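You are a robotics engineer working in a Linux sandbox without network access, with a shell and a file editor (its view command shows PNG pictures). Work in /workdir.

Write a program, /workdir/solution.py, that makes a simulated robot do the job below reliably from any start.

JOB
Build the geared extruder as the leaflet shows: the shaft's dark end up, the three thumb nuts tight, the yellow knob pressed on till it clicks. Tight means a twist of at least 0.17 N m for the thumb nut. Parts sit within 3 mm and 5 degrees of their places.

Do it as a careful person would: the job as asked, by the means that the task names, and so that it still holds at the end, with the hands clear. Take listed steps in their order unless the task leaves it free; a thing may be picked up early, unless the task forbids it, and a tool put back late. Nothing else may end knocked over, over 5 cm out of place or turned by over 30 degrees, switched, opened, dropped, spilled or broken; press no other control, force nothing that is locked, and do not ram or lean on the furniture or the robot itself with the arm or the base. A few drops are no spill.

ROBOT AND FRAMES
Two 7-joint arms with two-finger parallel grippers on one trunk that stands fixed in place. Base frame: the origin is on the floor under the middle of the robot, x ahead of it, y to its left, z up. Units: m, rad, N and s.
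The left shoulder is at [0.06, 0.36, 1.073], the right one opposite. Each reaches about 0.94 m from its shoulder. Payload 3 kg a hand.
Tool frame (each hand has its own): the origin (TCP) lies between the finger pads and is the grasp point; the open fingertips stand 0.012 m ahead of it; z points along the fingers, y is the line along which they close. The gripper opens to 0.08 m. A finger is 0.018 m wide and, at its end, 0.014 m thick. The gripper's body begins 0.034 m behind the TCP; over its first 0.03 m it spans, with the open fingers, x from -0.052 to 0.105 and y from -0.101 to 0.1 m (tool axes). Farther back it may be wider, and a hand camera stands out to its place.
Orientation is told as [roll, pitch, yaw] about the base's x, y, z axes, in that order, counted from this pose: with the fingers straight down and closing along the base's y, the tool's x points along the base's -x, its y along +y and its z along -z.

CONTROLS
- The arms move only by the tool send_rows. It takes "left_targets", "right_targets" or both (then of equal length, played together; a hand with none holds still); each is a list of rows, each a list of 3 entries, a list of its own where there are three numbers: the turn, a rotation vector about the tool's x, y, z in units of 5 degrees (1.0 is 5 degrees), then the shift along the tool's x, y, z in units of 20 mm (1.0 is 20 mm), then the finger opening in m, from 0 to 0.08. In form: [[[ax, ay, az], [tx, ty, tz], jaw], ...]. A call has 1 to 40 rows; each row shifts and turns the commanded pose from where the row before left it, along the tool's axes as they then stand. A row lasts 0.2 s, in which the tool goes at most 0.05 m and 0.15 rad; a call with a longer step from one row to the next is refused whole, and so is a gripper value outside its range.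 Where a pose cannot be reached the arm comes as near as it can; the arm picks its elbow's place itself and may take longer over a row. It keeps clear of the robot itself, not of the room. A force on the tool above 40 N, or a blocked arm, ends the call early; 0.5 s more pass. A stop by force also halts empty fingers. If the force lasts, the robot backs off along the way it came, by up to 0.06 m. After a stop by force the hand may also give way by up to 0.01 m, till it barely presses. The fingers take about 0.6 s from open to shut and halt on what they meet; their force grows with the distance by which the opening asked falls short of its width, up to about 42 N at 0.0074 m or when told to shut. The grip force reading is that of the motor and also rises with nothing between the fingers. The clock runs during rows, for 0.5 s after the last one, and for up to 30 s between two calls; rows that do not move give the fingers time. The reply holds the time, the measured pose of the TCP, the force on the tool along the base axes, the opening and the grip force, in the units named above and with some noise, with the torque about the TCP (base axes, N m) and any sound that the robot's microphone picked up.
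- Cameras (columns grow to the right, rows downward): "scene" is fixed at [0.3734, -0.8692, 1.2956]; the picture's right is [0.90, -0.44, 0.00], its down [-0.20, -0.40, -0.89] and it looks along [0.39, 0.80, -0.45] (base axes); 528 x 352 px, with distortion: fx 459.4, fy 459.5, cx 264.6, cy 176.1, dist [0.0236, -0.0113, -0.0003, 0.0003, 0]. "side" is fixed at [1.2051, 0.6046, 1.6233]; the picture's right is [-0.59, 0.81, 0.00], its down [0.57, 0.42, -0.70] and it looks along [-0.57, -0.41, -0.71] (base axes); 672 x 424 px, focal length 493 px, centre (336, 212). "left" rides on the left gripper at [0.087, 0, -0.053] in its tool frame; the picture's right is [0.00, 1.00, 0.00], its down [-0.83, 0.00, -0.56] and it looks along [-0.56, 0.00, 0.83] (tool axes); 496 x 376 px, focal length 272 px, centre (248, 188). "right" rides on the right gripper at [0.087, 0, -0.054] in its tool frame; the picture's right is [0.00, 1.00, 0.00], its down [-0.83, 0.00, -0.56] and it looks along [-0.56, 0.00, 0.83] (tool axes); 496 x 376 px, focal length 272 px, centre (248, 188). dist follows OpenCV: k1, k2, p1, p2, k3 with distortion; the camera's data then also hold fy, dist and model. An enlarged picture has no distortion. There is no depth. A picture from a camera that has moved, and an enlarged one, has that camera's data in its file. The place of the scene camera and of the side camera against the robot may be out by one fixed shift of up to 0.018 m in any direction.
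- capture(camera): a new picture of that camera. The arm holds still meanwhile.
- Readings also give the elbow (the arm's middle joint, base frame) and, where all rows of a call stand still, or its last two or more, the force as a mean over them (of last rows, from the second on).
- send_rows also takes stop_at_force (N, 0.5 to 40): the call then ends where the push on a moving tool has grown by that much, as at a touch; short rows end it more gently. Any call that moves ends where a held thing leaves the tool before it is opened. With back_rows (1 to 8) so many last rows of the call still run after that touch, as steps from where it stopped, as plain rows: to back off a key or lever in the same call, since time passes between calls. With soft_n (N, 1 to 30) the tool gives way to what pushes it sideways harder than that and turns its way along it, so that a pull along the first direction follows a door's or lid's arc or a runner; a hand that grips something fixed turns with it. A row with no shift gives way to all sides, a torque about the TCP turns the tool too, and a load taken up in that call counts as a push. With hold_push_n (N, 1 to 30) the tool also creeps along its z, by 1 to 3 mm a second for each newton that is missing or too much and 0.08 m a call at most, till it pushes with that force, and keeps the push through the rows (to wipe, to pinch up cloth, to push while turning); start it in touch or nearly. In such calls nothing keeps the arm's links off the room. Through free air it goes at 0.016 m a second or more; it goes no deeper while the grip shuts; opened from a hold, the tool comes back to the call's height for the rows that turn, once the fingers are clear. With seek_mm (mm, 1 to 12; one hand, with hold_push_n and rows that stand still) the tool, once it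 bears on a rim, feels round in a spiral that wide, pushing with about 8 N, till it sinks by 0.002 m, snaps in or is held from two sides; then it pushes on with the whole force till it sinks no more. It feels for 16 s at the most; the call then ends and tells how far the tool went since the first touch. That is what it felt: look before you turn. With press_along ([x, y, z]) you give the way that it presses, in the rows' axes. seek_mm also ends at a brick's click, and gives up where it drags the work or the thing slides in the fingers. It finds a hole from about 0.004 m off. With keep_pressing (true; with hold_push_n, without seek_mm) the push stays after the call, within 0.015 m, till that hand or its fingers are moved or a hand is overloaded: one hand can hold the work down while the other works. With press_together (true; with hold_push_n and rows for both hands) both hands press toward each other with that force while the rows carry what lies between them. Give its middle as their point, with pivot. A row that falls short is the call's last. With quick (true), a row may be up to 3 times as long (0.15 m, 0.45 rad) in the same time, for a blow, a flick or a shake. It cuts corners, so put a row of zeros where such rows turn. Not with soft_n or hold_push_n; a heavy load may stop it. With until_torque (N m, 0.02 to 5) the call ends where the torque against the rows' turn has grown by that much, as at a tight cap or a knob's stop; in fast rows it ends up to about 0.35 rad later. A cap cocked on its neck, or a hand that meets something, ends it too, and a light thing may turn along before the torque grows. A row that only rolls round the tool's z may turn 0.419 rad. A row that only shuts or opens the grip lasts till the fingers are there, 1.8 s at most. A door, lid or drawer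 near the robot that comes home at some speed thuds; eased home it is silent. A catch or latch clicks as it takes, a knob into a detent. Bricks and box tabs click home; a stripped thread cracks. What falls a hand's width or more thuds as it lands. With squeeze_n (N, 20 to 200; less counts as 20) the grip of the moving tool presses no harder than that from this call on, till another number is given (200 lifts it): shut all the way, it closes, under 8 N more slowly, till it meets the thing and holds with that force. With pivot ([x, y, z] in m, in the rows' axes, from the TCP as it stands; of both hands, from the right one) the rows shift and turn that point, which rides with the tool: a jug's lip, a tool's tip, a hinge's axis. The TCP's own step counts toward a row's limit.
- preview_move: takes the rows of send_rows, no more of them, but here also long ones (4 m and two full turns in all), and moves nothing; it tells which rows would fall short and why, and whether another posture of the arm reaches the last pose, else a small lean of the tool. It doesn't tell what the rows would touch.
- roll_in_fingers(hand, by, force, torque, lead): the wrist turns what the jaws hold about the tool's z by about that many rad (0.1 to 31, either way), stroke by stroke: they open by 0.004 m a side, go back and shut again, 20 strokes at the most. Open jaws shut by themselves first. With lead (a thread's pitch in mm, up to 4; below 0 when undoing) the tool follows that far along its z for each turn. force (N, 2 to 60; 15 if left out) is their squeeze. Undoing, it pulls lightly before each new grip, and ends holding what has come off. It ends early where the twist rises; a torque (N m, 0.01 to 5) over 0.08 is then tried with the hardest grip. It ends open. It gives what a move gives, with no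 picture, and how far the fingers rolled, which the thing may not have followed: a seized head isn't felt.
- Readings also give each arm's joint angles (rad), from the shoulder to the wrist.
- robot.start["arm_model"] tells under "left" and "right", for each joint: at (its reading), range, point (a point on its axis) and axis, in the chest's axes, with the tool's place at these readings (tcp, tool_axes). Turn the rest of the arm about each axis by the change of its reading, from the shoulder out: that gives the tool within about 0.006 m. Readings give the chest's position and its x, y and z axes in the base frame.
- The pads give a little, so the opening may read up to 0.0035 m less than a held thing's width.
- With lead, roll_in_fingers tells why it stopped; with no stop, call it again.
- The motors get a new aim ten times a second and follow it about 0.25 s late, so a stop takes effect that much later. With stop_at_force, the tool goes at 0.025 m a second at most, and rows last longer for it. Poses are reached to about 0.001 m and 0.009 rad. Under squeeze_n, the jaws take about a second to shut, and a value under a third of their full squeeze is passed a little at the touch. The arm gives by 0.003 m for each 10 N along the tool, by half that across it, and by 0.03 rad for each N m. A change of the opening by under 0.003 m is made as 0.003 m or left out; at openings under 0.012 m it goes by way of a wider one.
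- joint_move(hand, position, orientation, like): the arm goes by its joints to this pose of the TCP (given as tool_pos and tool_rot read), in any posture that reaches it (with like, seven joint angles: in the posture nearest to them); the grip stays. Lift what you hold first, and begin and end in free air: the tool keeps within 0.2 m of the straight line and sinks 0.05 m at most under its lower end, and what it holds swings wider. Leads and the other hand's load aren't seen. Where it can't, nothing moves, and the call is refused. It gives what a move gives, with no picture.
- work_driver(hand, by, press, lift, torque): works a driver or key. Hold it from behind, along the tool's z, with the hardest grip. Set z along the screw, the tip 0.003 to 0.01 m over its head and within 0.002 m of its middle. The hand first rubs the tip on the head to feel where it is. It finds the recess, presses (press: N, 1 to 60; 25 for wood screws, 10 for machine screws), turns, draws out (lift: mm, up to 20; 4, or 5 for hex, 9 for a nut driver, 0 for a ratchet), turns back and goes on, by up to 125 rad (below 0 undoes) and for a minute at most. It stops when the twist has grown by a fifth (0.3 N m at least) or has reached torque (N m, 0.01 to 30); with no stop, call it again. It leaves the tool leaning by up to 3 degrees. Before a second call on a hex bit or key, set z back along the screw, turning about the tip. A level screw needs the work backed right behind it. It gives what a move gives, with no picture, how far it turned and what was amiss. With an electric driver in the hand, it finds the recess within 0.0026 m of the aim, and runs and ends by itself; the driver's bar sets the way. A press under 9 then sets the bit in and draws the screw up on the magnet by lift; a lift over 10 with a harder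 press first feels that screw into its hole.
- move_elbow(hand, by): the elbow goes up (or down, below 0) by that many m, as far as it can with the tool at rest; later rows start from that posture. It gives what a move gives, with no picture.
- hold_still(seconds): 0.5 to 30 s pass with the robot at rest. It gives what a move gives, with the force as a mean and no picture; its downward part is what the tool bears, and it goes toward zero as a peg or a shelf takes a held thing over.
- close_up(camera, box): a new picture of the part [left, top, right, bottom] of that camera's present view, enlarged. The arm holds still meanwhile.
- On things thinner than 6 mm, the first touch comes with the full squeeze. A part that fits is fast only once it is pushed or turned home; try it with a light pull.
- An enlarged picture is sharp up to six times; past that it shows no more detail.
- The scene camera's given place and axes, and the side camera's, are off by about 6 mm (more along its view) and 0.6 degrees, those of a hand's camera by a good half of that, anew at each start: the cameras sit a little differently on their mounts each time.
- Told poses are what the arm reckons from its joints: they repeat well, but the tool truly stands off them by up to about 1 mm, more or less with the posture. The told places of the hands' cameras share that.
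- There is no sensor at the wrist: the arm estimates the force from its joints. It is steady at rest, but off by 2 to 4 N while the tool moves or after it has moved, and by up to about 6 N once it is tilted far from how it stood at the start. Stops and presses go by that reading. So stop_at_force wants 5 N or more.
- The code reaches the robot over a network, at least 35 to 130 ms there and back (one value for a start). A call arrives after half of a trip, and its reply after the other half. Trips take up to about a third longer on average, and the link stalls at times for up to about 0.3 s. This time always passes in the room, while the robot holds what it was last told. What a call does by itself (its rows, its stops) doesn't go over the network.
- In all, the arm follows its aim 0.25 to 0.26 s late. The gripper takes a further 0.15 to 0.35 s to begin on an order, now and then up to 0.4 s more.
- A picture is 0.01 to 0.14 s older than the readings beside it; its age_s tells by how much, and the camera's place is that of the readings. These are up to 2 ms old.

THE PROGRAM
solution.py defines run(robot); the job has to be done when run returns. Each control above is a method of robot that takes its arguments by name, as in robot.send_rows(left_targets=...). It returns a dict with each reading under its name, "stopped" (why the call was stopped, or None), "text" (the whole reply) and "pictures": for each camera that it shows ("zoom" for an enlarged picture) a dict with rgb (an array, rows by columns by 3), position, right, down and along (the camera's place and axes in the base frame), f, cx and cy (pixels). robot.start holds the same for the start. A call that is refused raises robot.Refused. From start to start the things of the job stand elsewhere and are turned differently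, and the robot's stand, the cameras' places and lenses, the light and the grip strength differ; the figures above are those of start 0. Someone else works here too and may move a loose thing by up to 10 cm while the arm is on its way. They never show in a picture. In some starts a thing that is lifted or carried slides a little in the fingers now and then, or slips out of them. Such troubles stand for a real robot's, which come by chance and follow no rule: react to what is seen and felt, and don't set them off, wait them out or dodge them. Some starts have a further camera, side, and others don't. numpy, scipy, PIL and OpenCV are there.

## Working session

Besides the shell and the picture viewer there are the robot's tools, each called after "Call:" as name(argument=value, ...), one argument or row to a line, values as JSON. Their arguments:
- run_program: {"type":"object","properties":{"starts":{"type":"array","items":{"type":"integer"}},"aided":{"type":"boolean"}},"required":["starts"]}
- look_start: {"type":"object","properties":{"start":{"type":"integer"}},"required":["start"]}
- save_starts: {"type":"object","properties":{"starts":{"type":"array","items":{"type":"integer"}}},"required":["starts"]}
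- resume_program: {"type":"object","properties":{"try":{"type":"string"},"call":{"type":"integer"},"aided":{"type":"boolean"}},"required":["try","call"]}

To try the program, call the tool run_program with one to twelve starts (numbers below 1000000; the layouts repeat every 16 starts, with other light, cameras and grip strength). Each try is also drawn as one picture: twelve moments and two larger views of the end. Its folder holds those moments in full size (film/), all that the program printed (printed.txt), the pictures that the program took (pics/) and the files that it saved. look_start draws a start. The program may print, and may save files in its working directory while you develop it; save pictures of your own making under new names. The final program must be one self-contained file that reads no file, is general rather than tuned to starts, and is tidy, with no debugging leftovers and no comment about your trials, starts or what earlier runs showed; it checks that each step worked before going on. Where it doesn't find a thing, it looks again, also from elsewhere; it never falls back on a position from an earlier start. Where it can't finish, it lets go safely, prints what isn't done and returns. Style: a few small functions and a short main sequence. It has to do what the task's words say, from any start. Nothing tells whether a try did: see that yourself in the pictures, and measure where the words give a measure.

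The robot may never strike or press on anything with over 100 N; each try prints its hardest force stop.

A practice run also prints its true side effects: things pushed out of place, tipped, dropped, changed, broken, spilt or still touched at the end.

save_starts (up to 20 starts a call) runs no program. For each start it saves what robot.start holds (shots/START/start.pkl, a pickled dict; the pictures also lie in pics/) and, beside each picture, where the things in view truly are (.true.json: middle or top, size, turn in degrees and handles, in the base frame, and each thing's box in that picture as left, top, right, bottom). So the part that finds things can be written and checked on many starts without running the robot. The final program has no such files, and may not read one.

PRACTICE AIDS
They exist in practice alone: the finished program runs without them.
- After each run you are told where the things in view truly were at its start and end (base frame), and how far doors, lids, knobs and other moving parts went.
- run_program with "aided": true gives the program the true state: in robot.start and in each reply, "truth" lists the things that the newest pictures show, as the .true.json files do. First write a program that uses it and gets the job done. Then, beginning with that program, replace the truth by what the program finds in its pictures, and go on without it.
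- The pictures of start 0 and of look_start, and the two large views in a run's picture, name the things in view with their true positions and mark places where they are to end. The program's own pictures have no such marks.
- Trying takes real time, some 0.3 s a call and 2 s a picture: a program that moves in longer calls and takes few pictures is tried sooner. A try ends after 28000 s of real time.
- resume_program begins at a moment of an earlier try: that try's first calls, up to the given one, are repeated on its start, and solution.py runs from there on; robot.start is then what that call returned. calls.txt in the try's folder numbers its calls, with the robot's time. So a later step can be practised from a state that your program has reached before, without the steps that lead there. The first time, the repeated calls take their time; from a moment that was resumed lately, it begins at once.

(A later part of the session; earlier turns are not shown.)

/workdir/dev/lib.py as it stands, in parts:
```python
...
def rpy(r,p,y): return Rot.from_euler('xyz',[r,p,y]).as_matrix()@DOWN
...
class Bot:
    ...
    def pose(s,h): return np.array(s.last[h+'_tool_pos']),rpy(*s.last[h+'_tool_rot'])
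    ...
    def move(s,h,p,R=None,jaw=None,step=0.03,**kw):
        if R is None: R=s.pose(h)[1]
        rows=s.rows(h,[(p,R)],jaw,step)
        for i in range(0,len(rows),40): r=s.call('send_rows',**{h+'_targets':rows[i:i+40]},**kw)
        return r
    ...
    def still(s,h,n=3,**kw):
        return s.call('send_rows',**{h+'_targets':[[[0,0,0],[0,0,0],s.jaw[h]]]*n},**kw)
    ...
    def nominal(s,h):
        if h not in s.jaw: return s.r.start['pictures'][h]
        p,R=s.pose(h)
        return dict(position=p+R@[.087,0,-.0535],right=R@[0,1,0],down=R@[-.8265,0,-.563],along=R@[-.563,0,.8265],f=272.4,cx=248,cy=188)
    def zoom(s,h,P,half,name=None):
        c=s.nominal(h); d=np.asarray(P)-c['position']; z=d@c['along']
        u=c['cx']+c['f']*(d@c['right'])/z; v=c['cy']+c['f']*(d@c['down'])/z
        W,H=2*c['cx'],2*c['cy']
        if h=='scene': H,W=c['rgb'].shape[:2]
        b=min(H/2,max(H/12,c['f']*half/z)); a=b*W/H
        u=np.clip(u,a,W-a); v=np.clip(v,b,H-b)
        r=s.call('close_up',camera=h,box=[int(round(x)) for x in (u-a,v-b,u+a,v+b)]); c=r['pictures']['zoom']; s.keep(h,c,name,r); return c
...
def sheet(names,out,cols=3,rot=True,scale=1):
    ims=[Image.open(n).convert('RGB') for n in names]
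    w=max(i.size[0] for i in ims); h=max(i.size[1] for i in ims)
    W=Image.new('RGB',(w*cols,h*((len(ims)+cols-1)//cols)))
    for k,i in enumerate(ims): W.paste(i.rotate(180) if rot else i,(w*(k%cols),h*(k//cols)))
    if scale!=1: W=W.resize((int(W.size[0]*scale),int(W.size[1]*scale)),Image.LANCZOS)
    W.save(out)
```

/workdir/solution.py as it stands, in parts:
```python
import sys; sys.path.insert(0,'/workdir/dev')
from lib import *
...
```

View /workdir/pics/a.png

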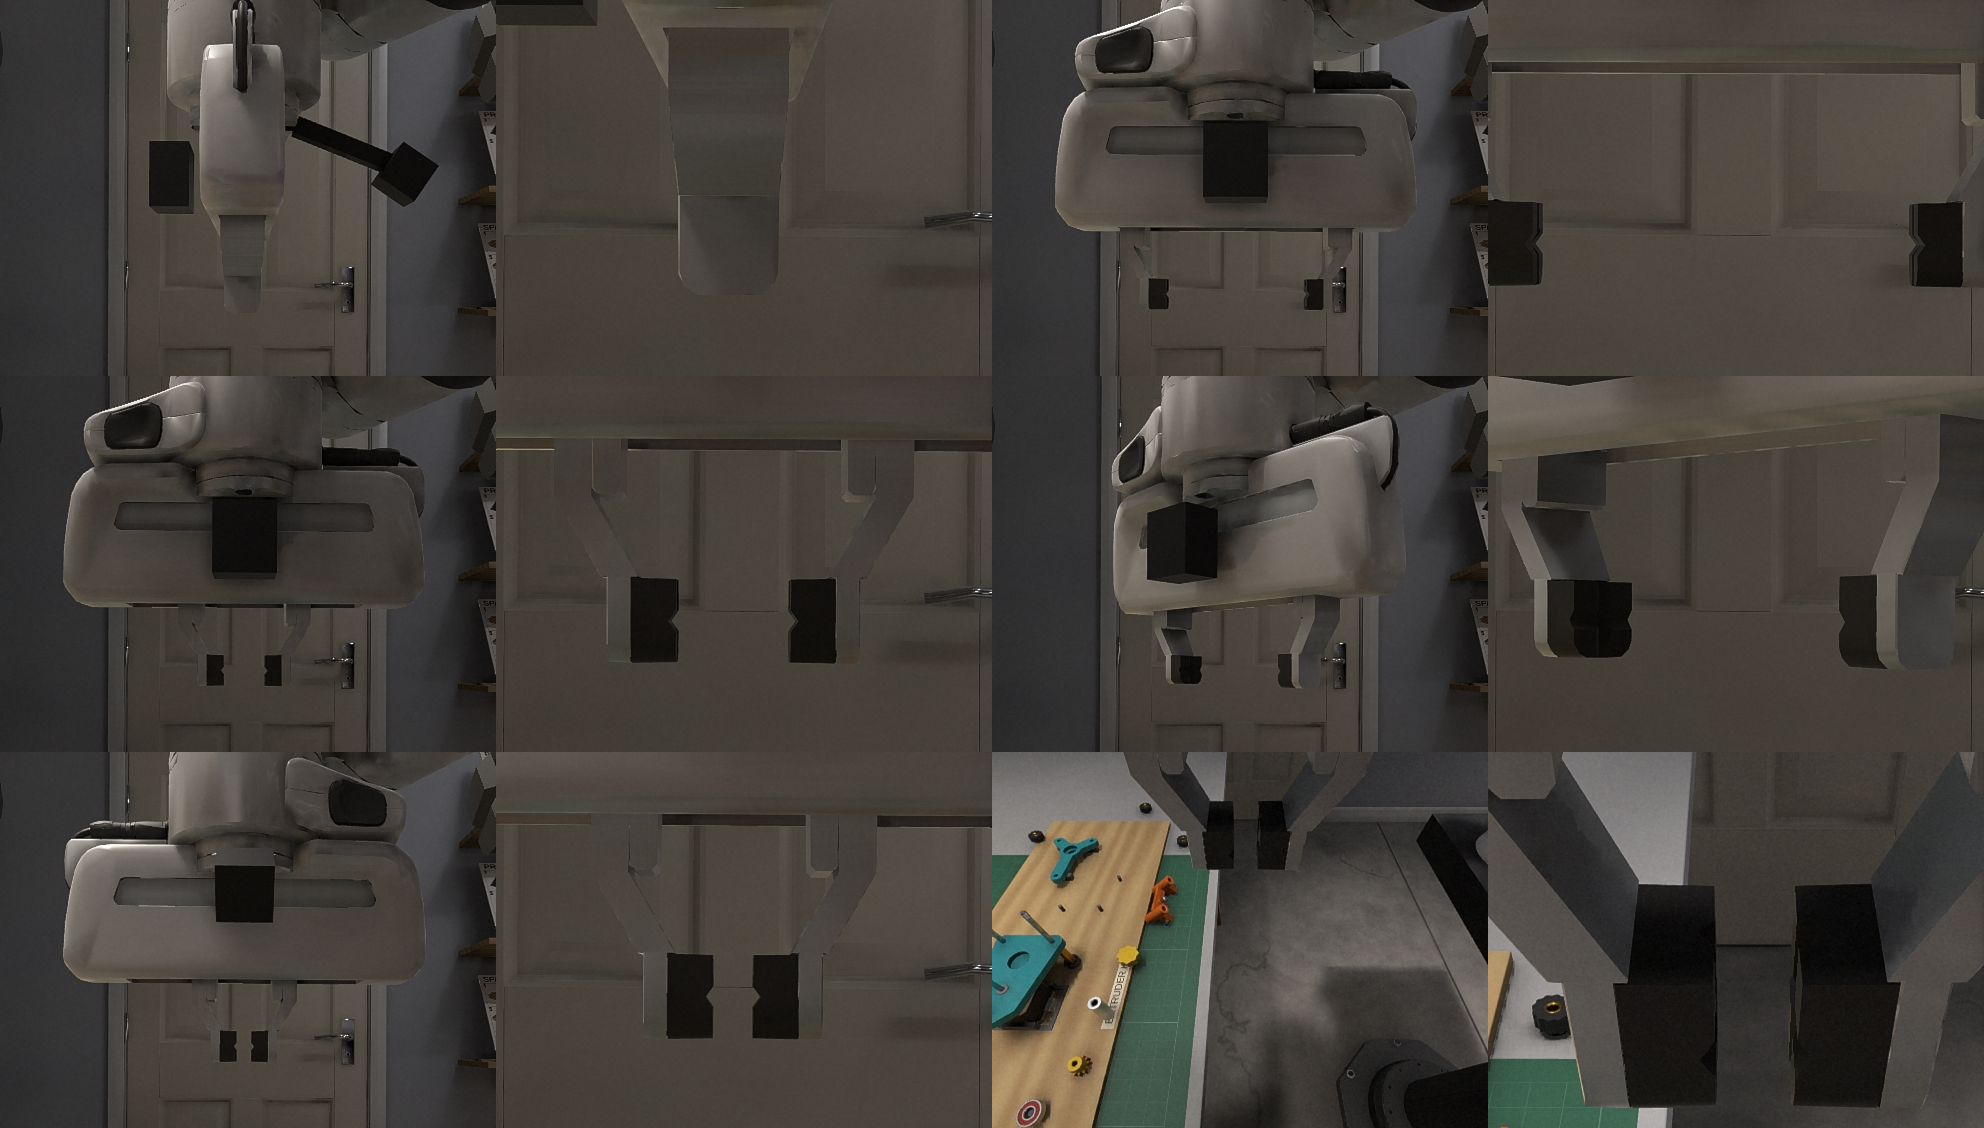

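View /workdir/pics/side.png

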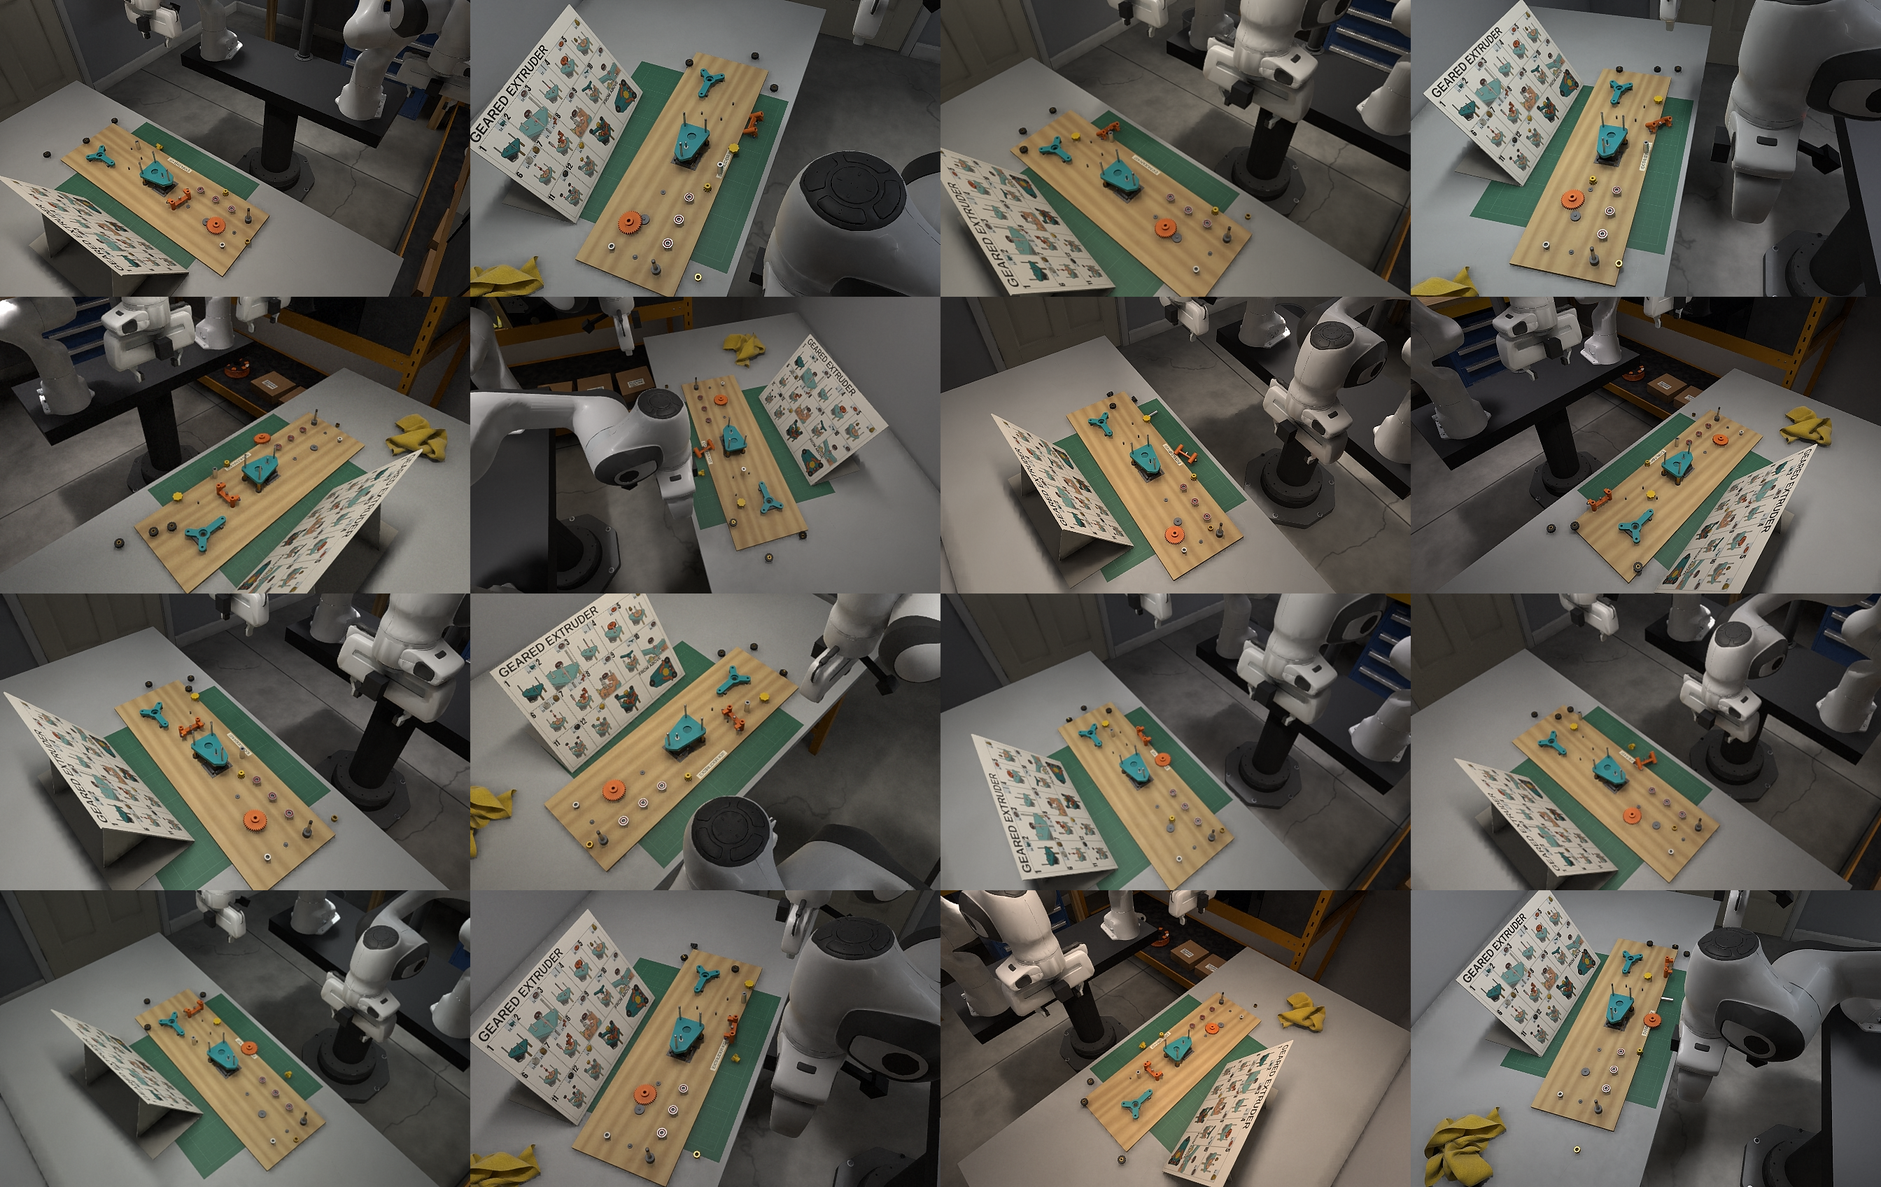

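```bash
cd /workdir/runs/005*; cat > /workdir/dev/meas.py <<'EOF'
import sys; sys.path.insert(0,'/workdir/dev')
from lib import *
def load(n): return pickle.load(open(n+'.pkl','rb'))
def ray(c,u,v):
    return c['along']+(u-c['cx'])/c['f']*c['right']+(v-c['cy'])/c['f']*c['down']
def proj(c,P):
    d=np.asarray(P,float)-c['position']; z=d@c['along']
    return np.stack([c['cx']+c['f']*(d@c['right'])/z,c['cy']+c['f']*(d@c['down'])/z],-1)
def rect(c,O,ex,ey,xr,yr,s=8,grid=10,gain=1):
    """orthographic resample of the plane O+x*ex+y*ey (mm), s px per mm"""
    xs=np.arange(xr[0],xr[1],1/s); ys=np.arange(yr[1],yr[0],-1/s)
    X,Y=np.meshgrid(xs,ys); P=np.asarray(O)+X[...,None]*1e-3*np.asarray(ex)+Y[...,None]*1e-3*np.asarray(ey)
    uv=(proj(c,P)-.5).astype('f4'); im=cv2.remap(c['rgb'],uv[...,0],uv[...,1],cv2.INTER_CUBIC)
    im=np.clip(im*float(gain),0,255).astype('u1'); ov=im.copy()
    if grid:
      for x in np.arange(np.ceil(xr[0]/grid)*grid,xr[1],grid):
        u=int(round((x-xr[0])*s)); cv2.line(ov,(u,0),(u,im.shape[0]),(0,255,255),1); cv2.putText(im,'%g'%x,(u+2,12),0,.4,(255,255,0),1)
      for y in np.arange(np.ceil(yr[0]/grid)*grid,yr[1],grid):
        v=int(round((yr[1]-y)*s)); cv2.line(ov,(0,v),(im.shape[1],v),(0,255,255),1); cv2.putText(im,'%g'%y,(2,v-2),0,.4,(255,255,0),1)
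    return cv2.addWeighted(im,.75,ov,.25,0)
def tile(ims,out,cols=3):
    w=max(i.shape[1] for i in ims); h=max(i.shape[0] for i in ims)
    W=np.zeros((h*((len(ims)+cols-1)//cols),w*cols,3),'u1')
    for k,i in enumerate(ims): W[h*(k//cols):h*(k//cols)+i.shape[0],w*(k%cols):w*(k%cols)+i.shape[1]]=i
    Image.fromarray(W).save(out)
EOF
python3 -c "
import sys; sys.path.insert(0,'/workdir/dev')
from meas import *
ims=[]
c=load('g0'); p,R=c['other']; ims.append(rect(c,p,R[:,0],-R[:,2],(-70,130),(-20,140),s=4,gain=2))
c=load('g4'); p,R=c['other']; ims.append(rect(c,p,R[:,1],-R[:,2],(-110,110),(-20,140),s=4,gain=2))
c=load('g1'); p,R=c['other']; ims.append(rect(c,p+R[:,1]*.05,R[:,0],-R[:,2],(-30,30),(-15,40),s=12,gain=2,grid=5))
c=load('g5'); p,R=c['other']; ims.append(rect(c,p,R[:,1],-R[:,2],(-38,38),(-15,40),s=12,gain=2,grid=5))
tile(ims,'/workdir/pics/a.png',2)
"
```

```text
(no output)
```

View /workdir/pics/a.png

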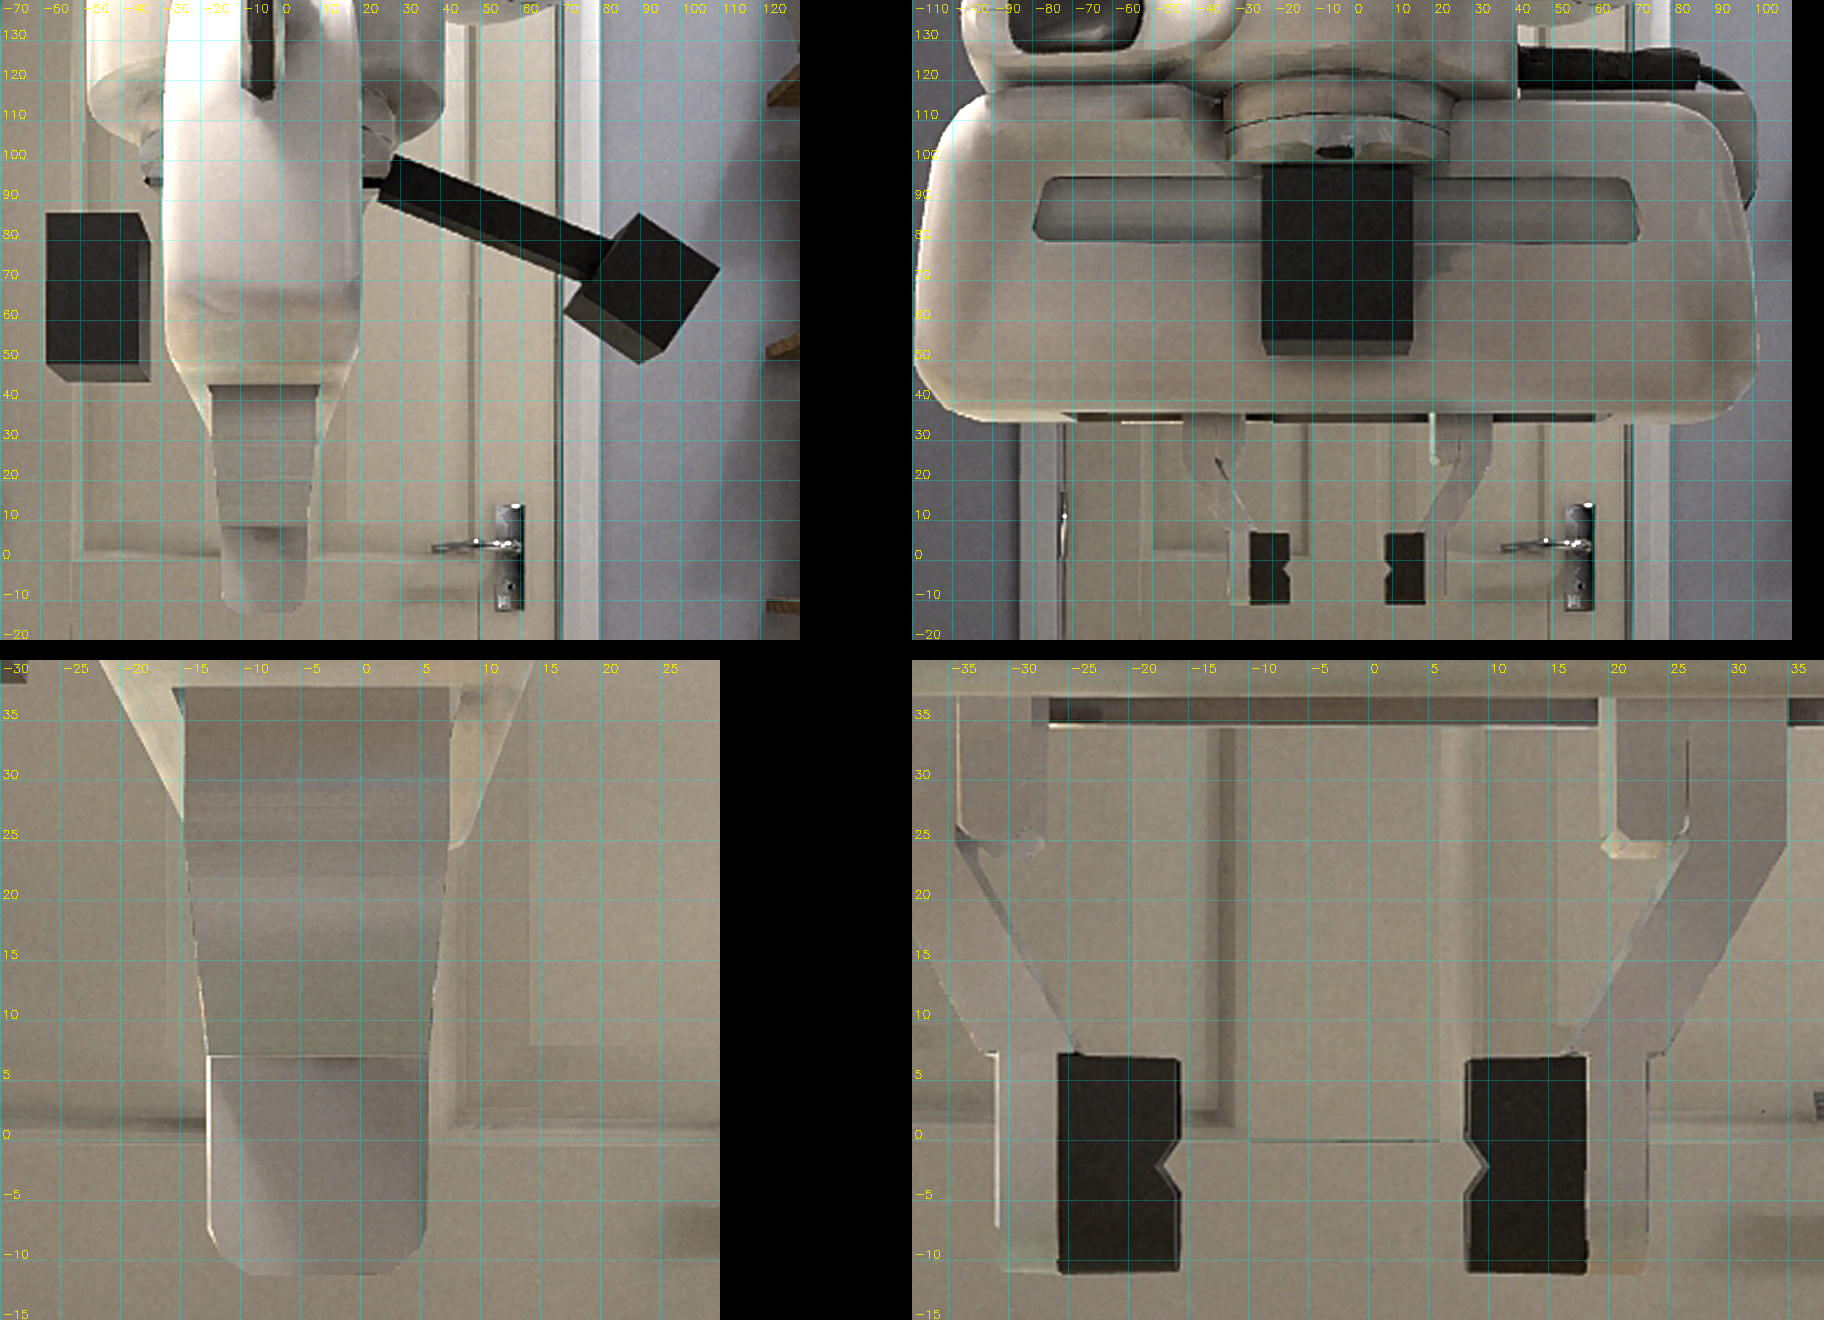

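```bash
cd /workdir; cat > solution.py <<'EOF'
import sys; sys.path.insert(0,'/workdir/dev')
from lib import *
def view(b,h,P,az,el,dist,flip):
    """camera at distance dist from P; az: heading of the view, el: angle from straight down; flip: camera on the far side"""
    if not flip: R=rpy(0,-(el-0.598),az)
    else: R=rpy(0,el+0.598,az+np.pi)
    along=R@[-.563,0,.8265]; p=np.asarray(P)-dist*along-R@[.087,0,-.0535]
    return p,R
def run(robot):
    b=Bot(robot); h='right'
    B=np.array([.795,-.096,.81]); k=0
    b.move('left',[0.4,0.4,1.05])
    for az,el,dist in ((0.3,.6,.2),(0.3,1.0,.17),(0,1.45,.2),(0.8,1.3,.2),(1.57,1.4,.21),(1.57,.7,.2),(1.57,.1,.2),(0.5,0.1,.2),(-0.6,0.2,.2),(-0.7,0.7,.2),(-0.7,1.3,.2),(-1.2,.9,.2)):
        p,R=view(b,h,B,az,el,dist,False)
        q=b.pose(h)[0]; b.move(h,[q[0],q[1],max(q[2],.95)]); b.move(h,[p[0],p[1],max(p[2],.95)],R); b.move(h,p,R); b.still(h)
        print(k,p.round(3),(b.pose(h)[0]-p).round(4),b.last['stopped'])
        b.zoom(h,B,.055,f'c{k}'); k+=1
    for nm,P,half,views in (('cover',[.835,-.324,.763],.048,((1.2,.1,.2),(0,1.2,.2),(1.4,.9,.2))),
                      ('idler',[.785,-.22,.767],.035,((0,.1,.2),(0,1.3,.2),(1.57,1.2,.2),(-1.2,.9,.24))),
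                      ('knob',[.699,-.335,.757],.02,((0,.1,.18),(0,1.5,.16),(1,1.,.16))),
                      ('nut',[.693,-.382,.756],.02,((0,.1,.18),(0,1.5,.16),(1,1.,.16))),
                      ('spacer',[.724,-.062,.767],.025,((0,.3,.2),(0,1.4,.16))),
                      ('pinion',[.765,-.013,.758],.02,((.3,.1,.22),(0,1.35,.2)))):
        for j,(az,el,dist) in enumerate(views):
            p,R=view(b,h,P,az,el,dist,False)
            q=b.pose(h)[0]; b.move(h,[q[0],q[1],max(q[2],.92)]); b.move(h,[p[0],p[1],max(p[2],.92)],R); b.move(h,p,R); b.still(h)
            print(nm,j,p.round(3),(b.pose(h)[0]-p).round(4),b.last['stopped'])
            b.zoom(h,P,half,f'{nm}{j}')
    b.move(h,[.6,-.2,1.0],rpy(0,0,0)); b.move(h,[.5,-.4,1.0]); h='left'; k=0
    for az,el,dist in ((-0.3,.6,.2),(-.6,1.2,.2),(-1.4,1.2,.2),(-1.4,.5,.2),(0.4,.7,.2)):
        p,R=view(b,h,B,az,el,dist,False)
        q=b.pose(h)[0]; b.move(h,[q[0],q[1],max(q[2],.95)]); b.move(h,[p[0],p[1],max(p[2],.95)],R); b.move(h,p,R); b.still(h)
        print(k,p.round(3),(b.pose(h)[0]-p).round(4),b.last['stopped'])
        b.zoom(h,B,.055,f'd{k}'); k+=1
    for nm,P,half,views in (('gear',[.82,.11,.763],.033,((0,.1,.2),(0,1.25,.2))),
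                      ('bearing',[.745,.085,.758],.015,((0,.1,.18),(0,1.45,.16))),
                      ('shaft',[.745,.205,.78],.04,((0,.5,.2),(0,1.5,.16))),
                      ('sleeve',[.855,.195,.759],.015,((0,.2,.18),(-.7,1.25,.17))),
                      ('roller',[.661,.215,.745],.015,((0,.1,.18),(0,1.5,.14)))):
        for j,(az,el,dist) in enumerate(views):
            p,R=view(b,h,P,az,el,dist,False)
            q=b.pose(h)[0]; b.move(h,[q[0],q[1],max(q[2],.92)]); b.move(h,[p[0],p[1],max(p[2],.92)],R); b.move(h,p,R); b.still(h)
            print(nm,j,p.round(3),(b.pose(h)[0]-p).round(4),b.last['stopped'])
            b.zoom(h,P,half,f'{nm}{j}')
EOF
cp solution.py dev/campaign1.py
```

```text
(no output)
```

Call:
run_program(
  starts=[8],
  aided=true,
)

```text
start 8: the program ran to its end; ended at 278 s after 223 calls; force stops 0; side effects: none; picture: runs/006_start8/film.png
truly, at the start (base frame, m): sealed bearing middle [0.745, 0.025, 0.758], turned -90.0 degrees; sealed bearing middle [0.745, 0.085, 0.758], turned -90.0 degrees; sealed bearing middle [0.745, 0.145, 0.758], turned -90.0 degrees; drive shaft middle [0.745, 0.205, 0.78], turned -90.0 degrees; large gear middle [0.82, 0.11, 0.763], turned -90.0 degrees; pinion middle [0.765, -0.013, 0.758], turned -134.0 degrees; brass drive roller middle [0.661, 0.215, 0.745], turned 50.0 degrees; nylon sleeve middle [0.855, 0.195, 0.759], turned -90.0 degrees; idler bridge middle [0.785, -0.22, 0.767], turned -90.0 degrees; long spacer middle [0.724, -0.062, 0.767], turned -96.0 degrees; bearing cover middle [0.835, -0.324, 0.763], turned -90.0 degrees; thumb nut middle [0.781, -0.49, 0.747], turned 74.0 degrees; thumb nut middle [0.693, -0.382, 0.756], turned -107.0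 degrees; thumb nut middle [0.653, -0.434, 0.747], turned -63.0 degrees; feed knob middle [0.699, -0.335, 0.757], turned -25.0 degrees; extruder base middle [0.795, -0.096, 0.8], turned -90.0 degrees
truly, at the end (base frame, m): sealed bearing middle [0.745, 0.025, 0.758], turned -90.0 degrees; sealed bearing middle [0.745, 0.085, 0.758], turned -90.0 degrees; sealed bearing middle [0.745, 0.145, 0.758], turned -90.0 degrees; drive shaft middle [0.745, 0.205, 0.78], turned -90.0 degrees; large gear middle [0.82, 0.11, 0.763], turned -90.0 degrees; pinion middle [0.765, -0.013, 0.758], turned -134.0 degrees; brass drive roller middle [0.616, 0.146, 0.745], turned 54.0 degrees; nylon sleeve middle [0.855, 0.195, 0.759], turned -90.0 degrees; idler bridge middle [0.785, -0.22, 0.767], turned -90.0 degrees; long spacer middle [0.724, -0.062, 0.767], turned -96.0 degrees; bearing cover middle [0.835, -0.324, 0.763], turned -90.0 degrees; thumb nut middle [0.781, -0.49, 0.747], turned 74.0 degrees; thumb nut middle [0.693, -0.382, 0.756], turned -107.0 degrees; thumb nut middle [0.653, -0.434, 0.747], turned -63.0 degrees; feed knob middle [0.699, -0.335, 0.757], turned -25.0 degrees; extruder base middle [0.795, -0.096, 0.8], turned -90.0 degrees
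7] [ 0.0003 -0.0002 -0.0007] None
2 [ 0.694 -0.096  0.864] [-0.0011  0.      0.0005] None
3 [ 0.731 -0.162  0.879] [ 0.0003 -0.0004 -0.    ] None
4 [ 0.795 -0.204  0.871] [ 0.0002 -0.0002 -0.0003] None
5 [ 0.795 -0.133  0.919] [-0.0001  0.0004  0.0002] None
6 [ 0.795 -0.065  0.92 ] [-0.0008 -0.0274  0.0288] None
7 [ 0.822 -0.081  0.92 ] [-0.0281 -0.0113  0.0297] None
8 [ 0.811 -0.107  0.923] [-0.0184  0.0135  0.0266] None
9 [ 0.767 -0.072  0.919] [-0.0003  0.0006 -0.0004] None
10 [ 0.725 -0.037  0.879] [-0.0002  0.0004  0.0001] None
11 [ 0.774 -0.042  0.909] [ 0.0005 -0.0002 -0.0002] None
cover 0 [ 0.846 -0.295  0.873] [-0.0398  0.1317  0.0452] None
cover 1 [ 0.751 -0.324  0.841] [0.0001 0.0005 0.0008] None
cover 2 [ 0.825 -0.381  0.862] [ 0.     -0.0006 -0.0009] None
idler 0 [ 0.816 -0.22   0.877] [ 0.0031 -0.0717  0.0423] None
idler 1 [ 0.693 -0.22   0.836] [-0.0004 -0.0001 -0.0004] None
idler 2 [ 0.785 -0.304  0.845] [ 0.0001 -0.0003  0.0001] None
idler 3 [ 0.753 -0.137  0.891] [0.0003 0.0001 0.0003] None
knob 0 [ 0.732 -0.335  0.848] [ 0.0007 -0.0003 -0.0002] None
knob 1 [ 0.635 -0.335  0.803] [ 0.0005 -0.0012 -0.0004] None
knob 2 [ 0.681 -0.363  0.828] [ 0.0001  0.0001 -0.0004] None
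nut 0 [ 0.726 -0.382  0.847] [0.0002 0.0005 0.0003] None
nut 1 [ 0.629 -0.382  0.802] [ 0.0001 -0.0005 -0.0002] None
nut 2 [ 0.675 -0.41   0.827] [-0.0002 -0.0004 -0.0004] None
spacer 0 [ 0.732 -0.062  0.881] [0.     0.0001 0.0004] None
spacer 1 [ 0.665 -0.062  0.82 ] [ 0.0002 -0.0003  0.0005] None
pinion 0 [ 0.793 -0.004  0.888] [-0.0364 -0.0166  0.0312] None
pinion 1 [ 0.67  -0.013  0.822] [-0.0014 -0.0003 -0.0001] None
0 [ 0.77  -0.088  0.922] [-0.0246  0.0319  0.0328] None
1 [ 0.725 -0.048  0.888] [ 0.0001  0.0001 -0.0002] None
2 [ 0.781 -0.013  0.888] [-0.0004 -0.0012 -0.0006] None
3 [ 0.793 -0.082  0.924] [-0.0082  0.0319  0.0255] None
4 [ 0.761 -0.11   0.919] [0.0066 0.0271 0.0277] None
gear 0 [0.851 0.11  0.873] [-0.0823 -0.1877  0.071 ] None
gear 1 [0.732 0.11  0.836] [0.0004 0.0003 0.0003] None
bearing 0 [0.778 0.085 0.849] [-0.0122  0.0057  0.0708] None
bearing 1 [0.684 0.085 0.808] [ 0.0008  0.0003 -0.0009] None
shaft 0 [0.73  0.205 0.894] [-0.0005 -0.0001 -0.0003] None
shaft 1 [0.681 0.205 0.826] [0.0003 0.0007 0.0407] None
sleeve 0 [0.879 0.195 0.852] [-0.0479  0.002   0.0662] None
sleeve 1 [0.809 0.233 0.823] [-0.0007  0.0005 -0.0005] None
roller 0 [0.694 0.215 0.836] [ 0.0004  0.0005 -0.    ] None
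roller 1 [0.617 0.215 0.79 ] [-0.0004  0.0004  0.001 ] None
```

```bash
cd /workdir/runs/006*; python3 -c "
import sys,glob; sys.path.insert(0,'/workdir/dev')
from lib import *
sheet([f'{n}.png' for n in 'cover0 cover1 cover2 idler0 idler1 idler2 idler3 knob0 knob1 nut0 nut1 spacer1 pinion0 pinion1 gear0 gear1 bearing1 shaft1 sleeve1 roller1'.split()],'/workdir/pics/a.png',cols=4)
"
```

```text
(no output)
```

View /workdir/pics/a.png

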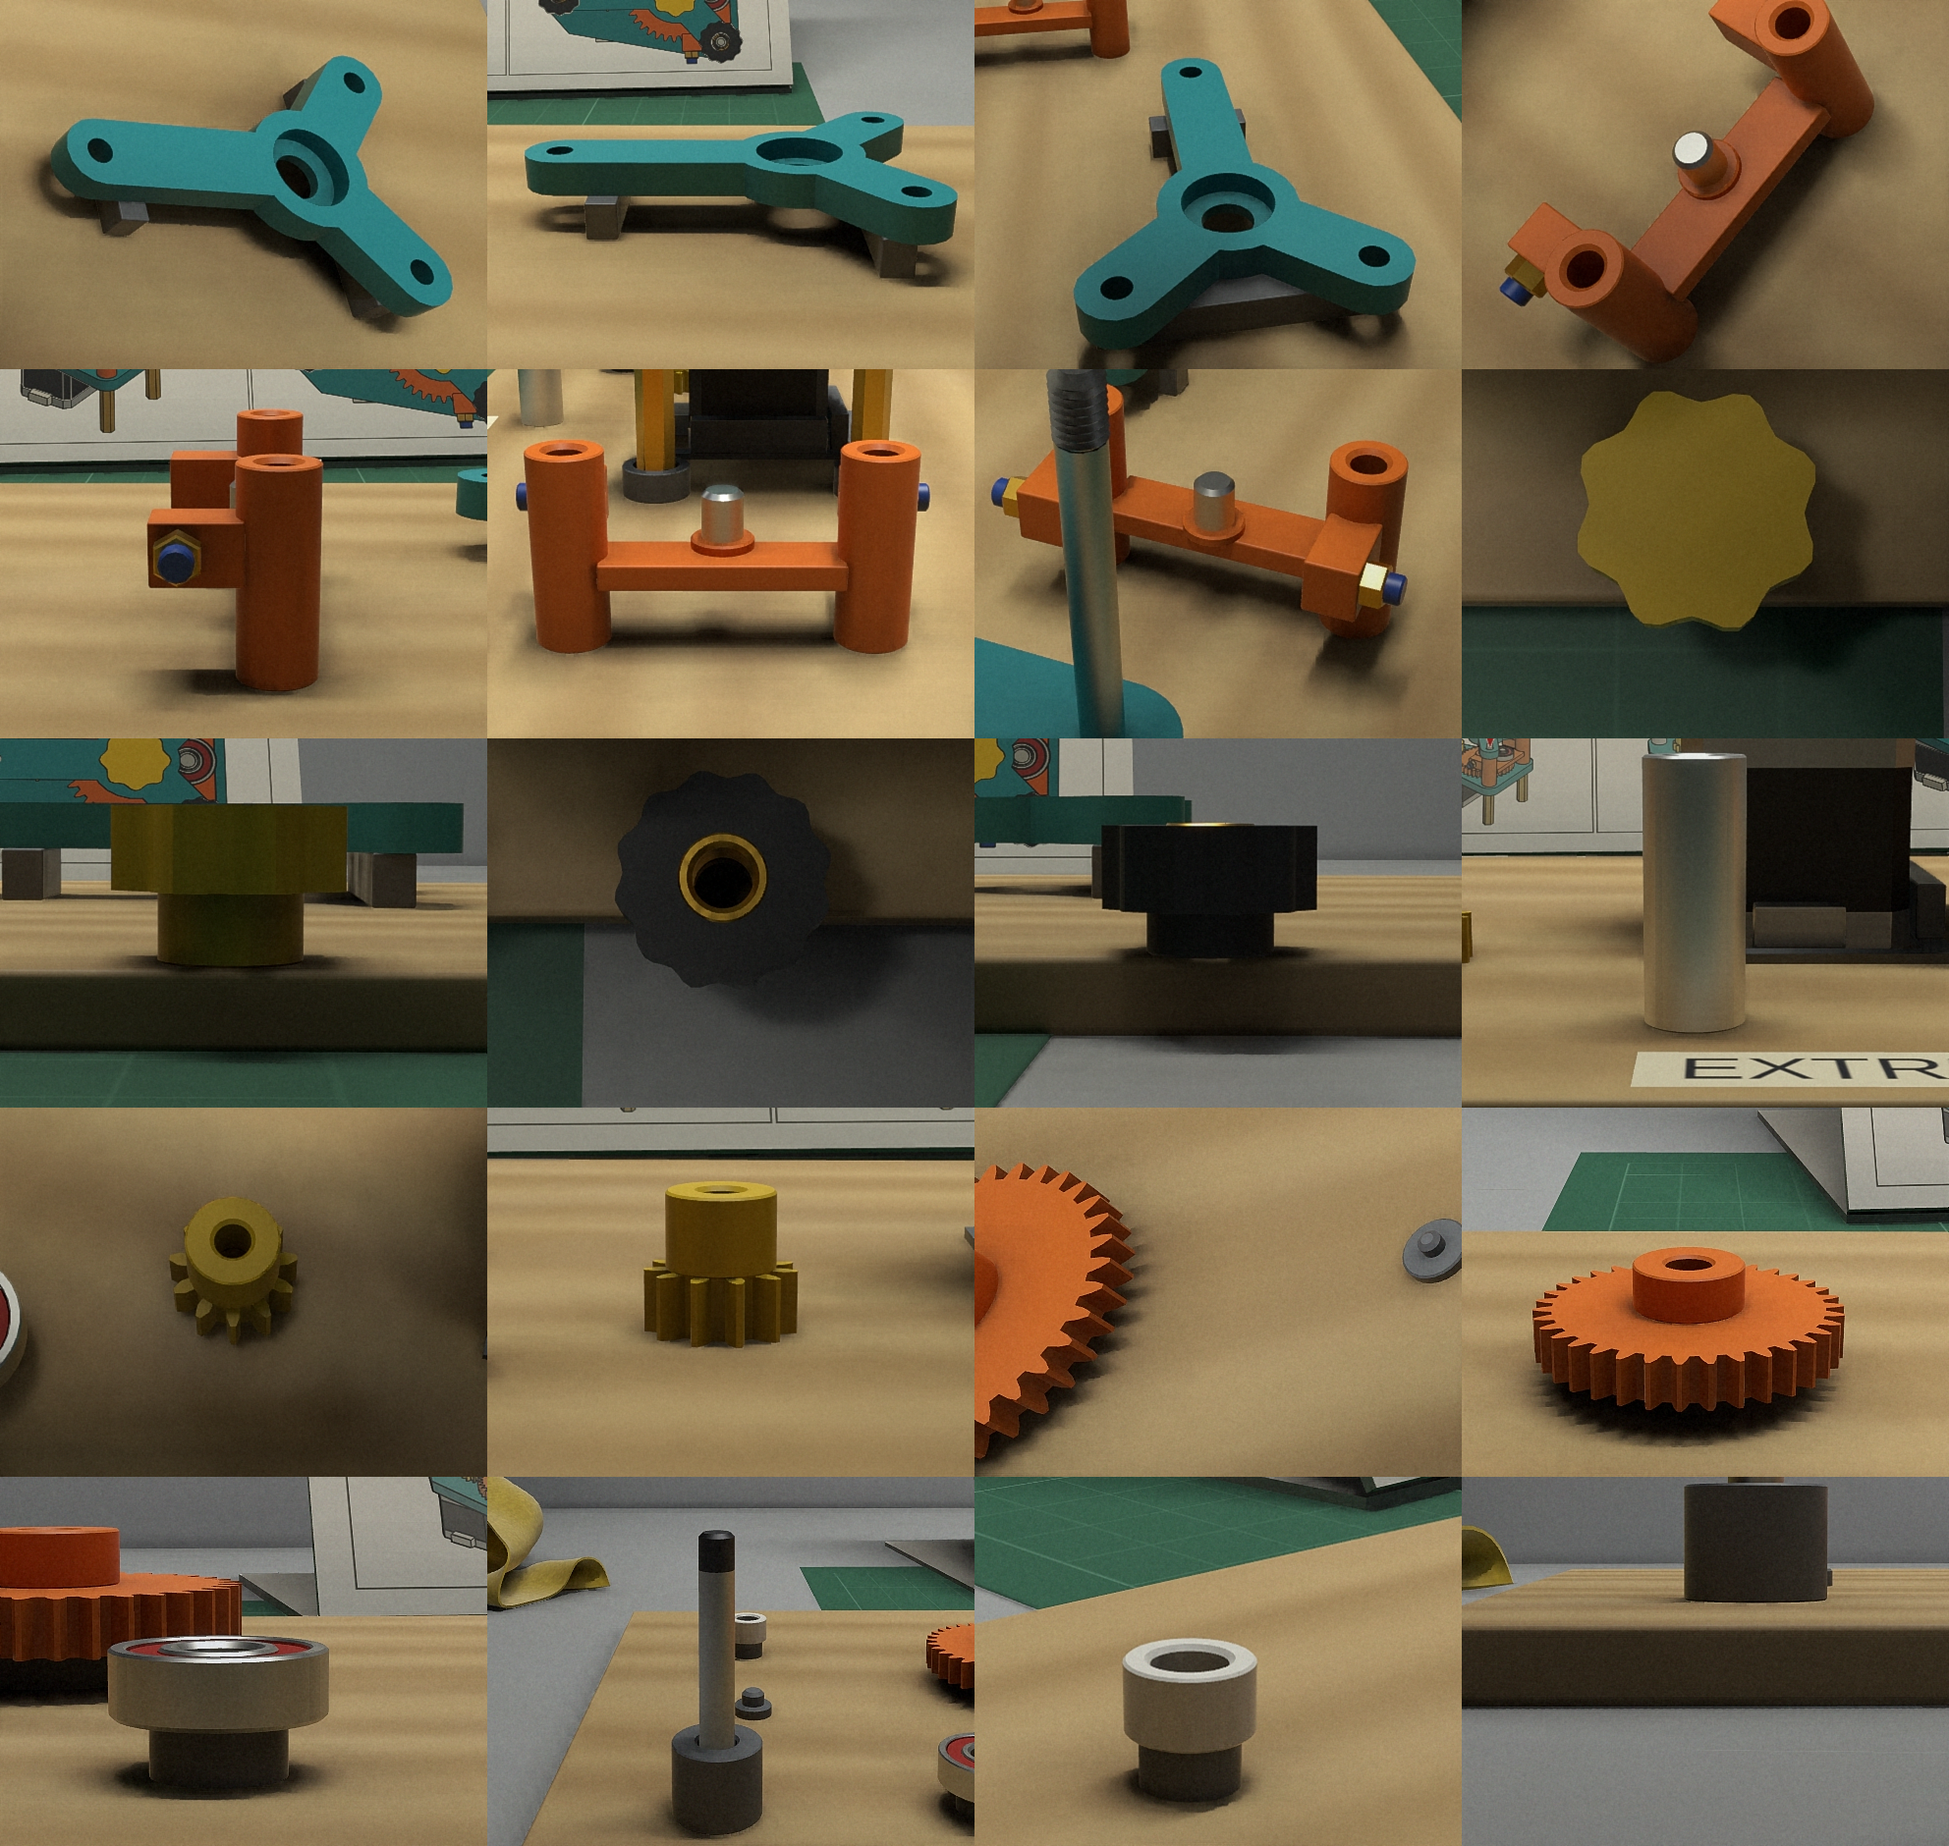

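```bash
cd /workdir/runs/006*; python3 -c "
import sys; sys.path.insert(0,'/workdir/dev')
from meas import *
ims=[]
ex=np.array([0,-1.,0]); ey=np.array([1.,0,0]); ez=np.array([0,0,1.])
O=np.array([.795,-.11,.749])
for n in ('c5','c6'): ims.append(rect(load(n),O+ez*.046,ex,ey,(-75,50),(-45,45),s=7,gain=1.3))
ims.append(rect(load('c2'),O,ex,ez,(-75,50),(15,110),s=7,gain=1.3))
ims.append(rect(load('c4'),O+ex*.028,ey,ez,(-60,60),(15,110),s=7,gain=1.3))
tile(ims,'/workdir/pics/a.png',2)
"
```

```text
(no output)
```

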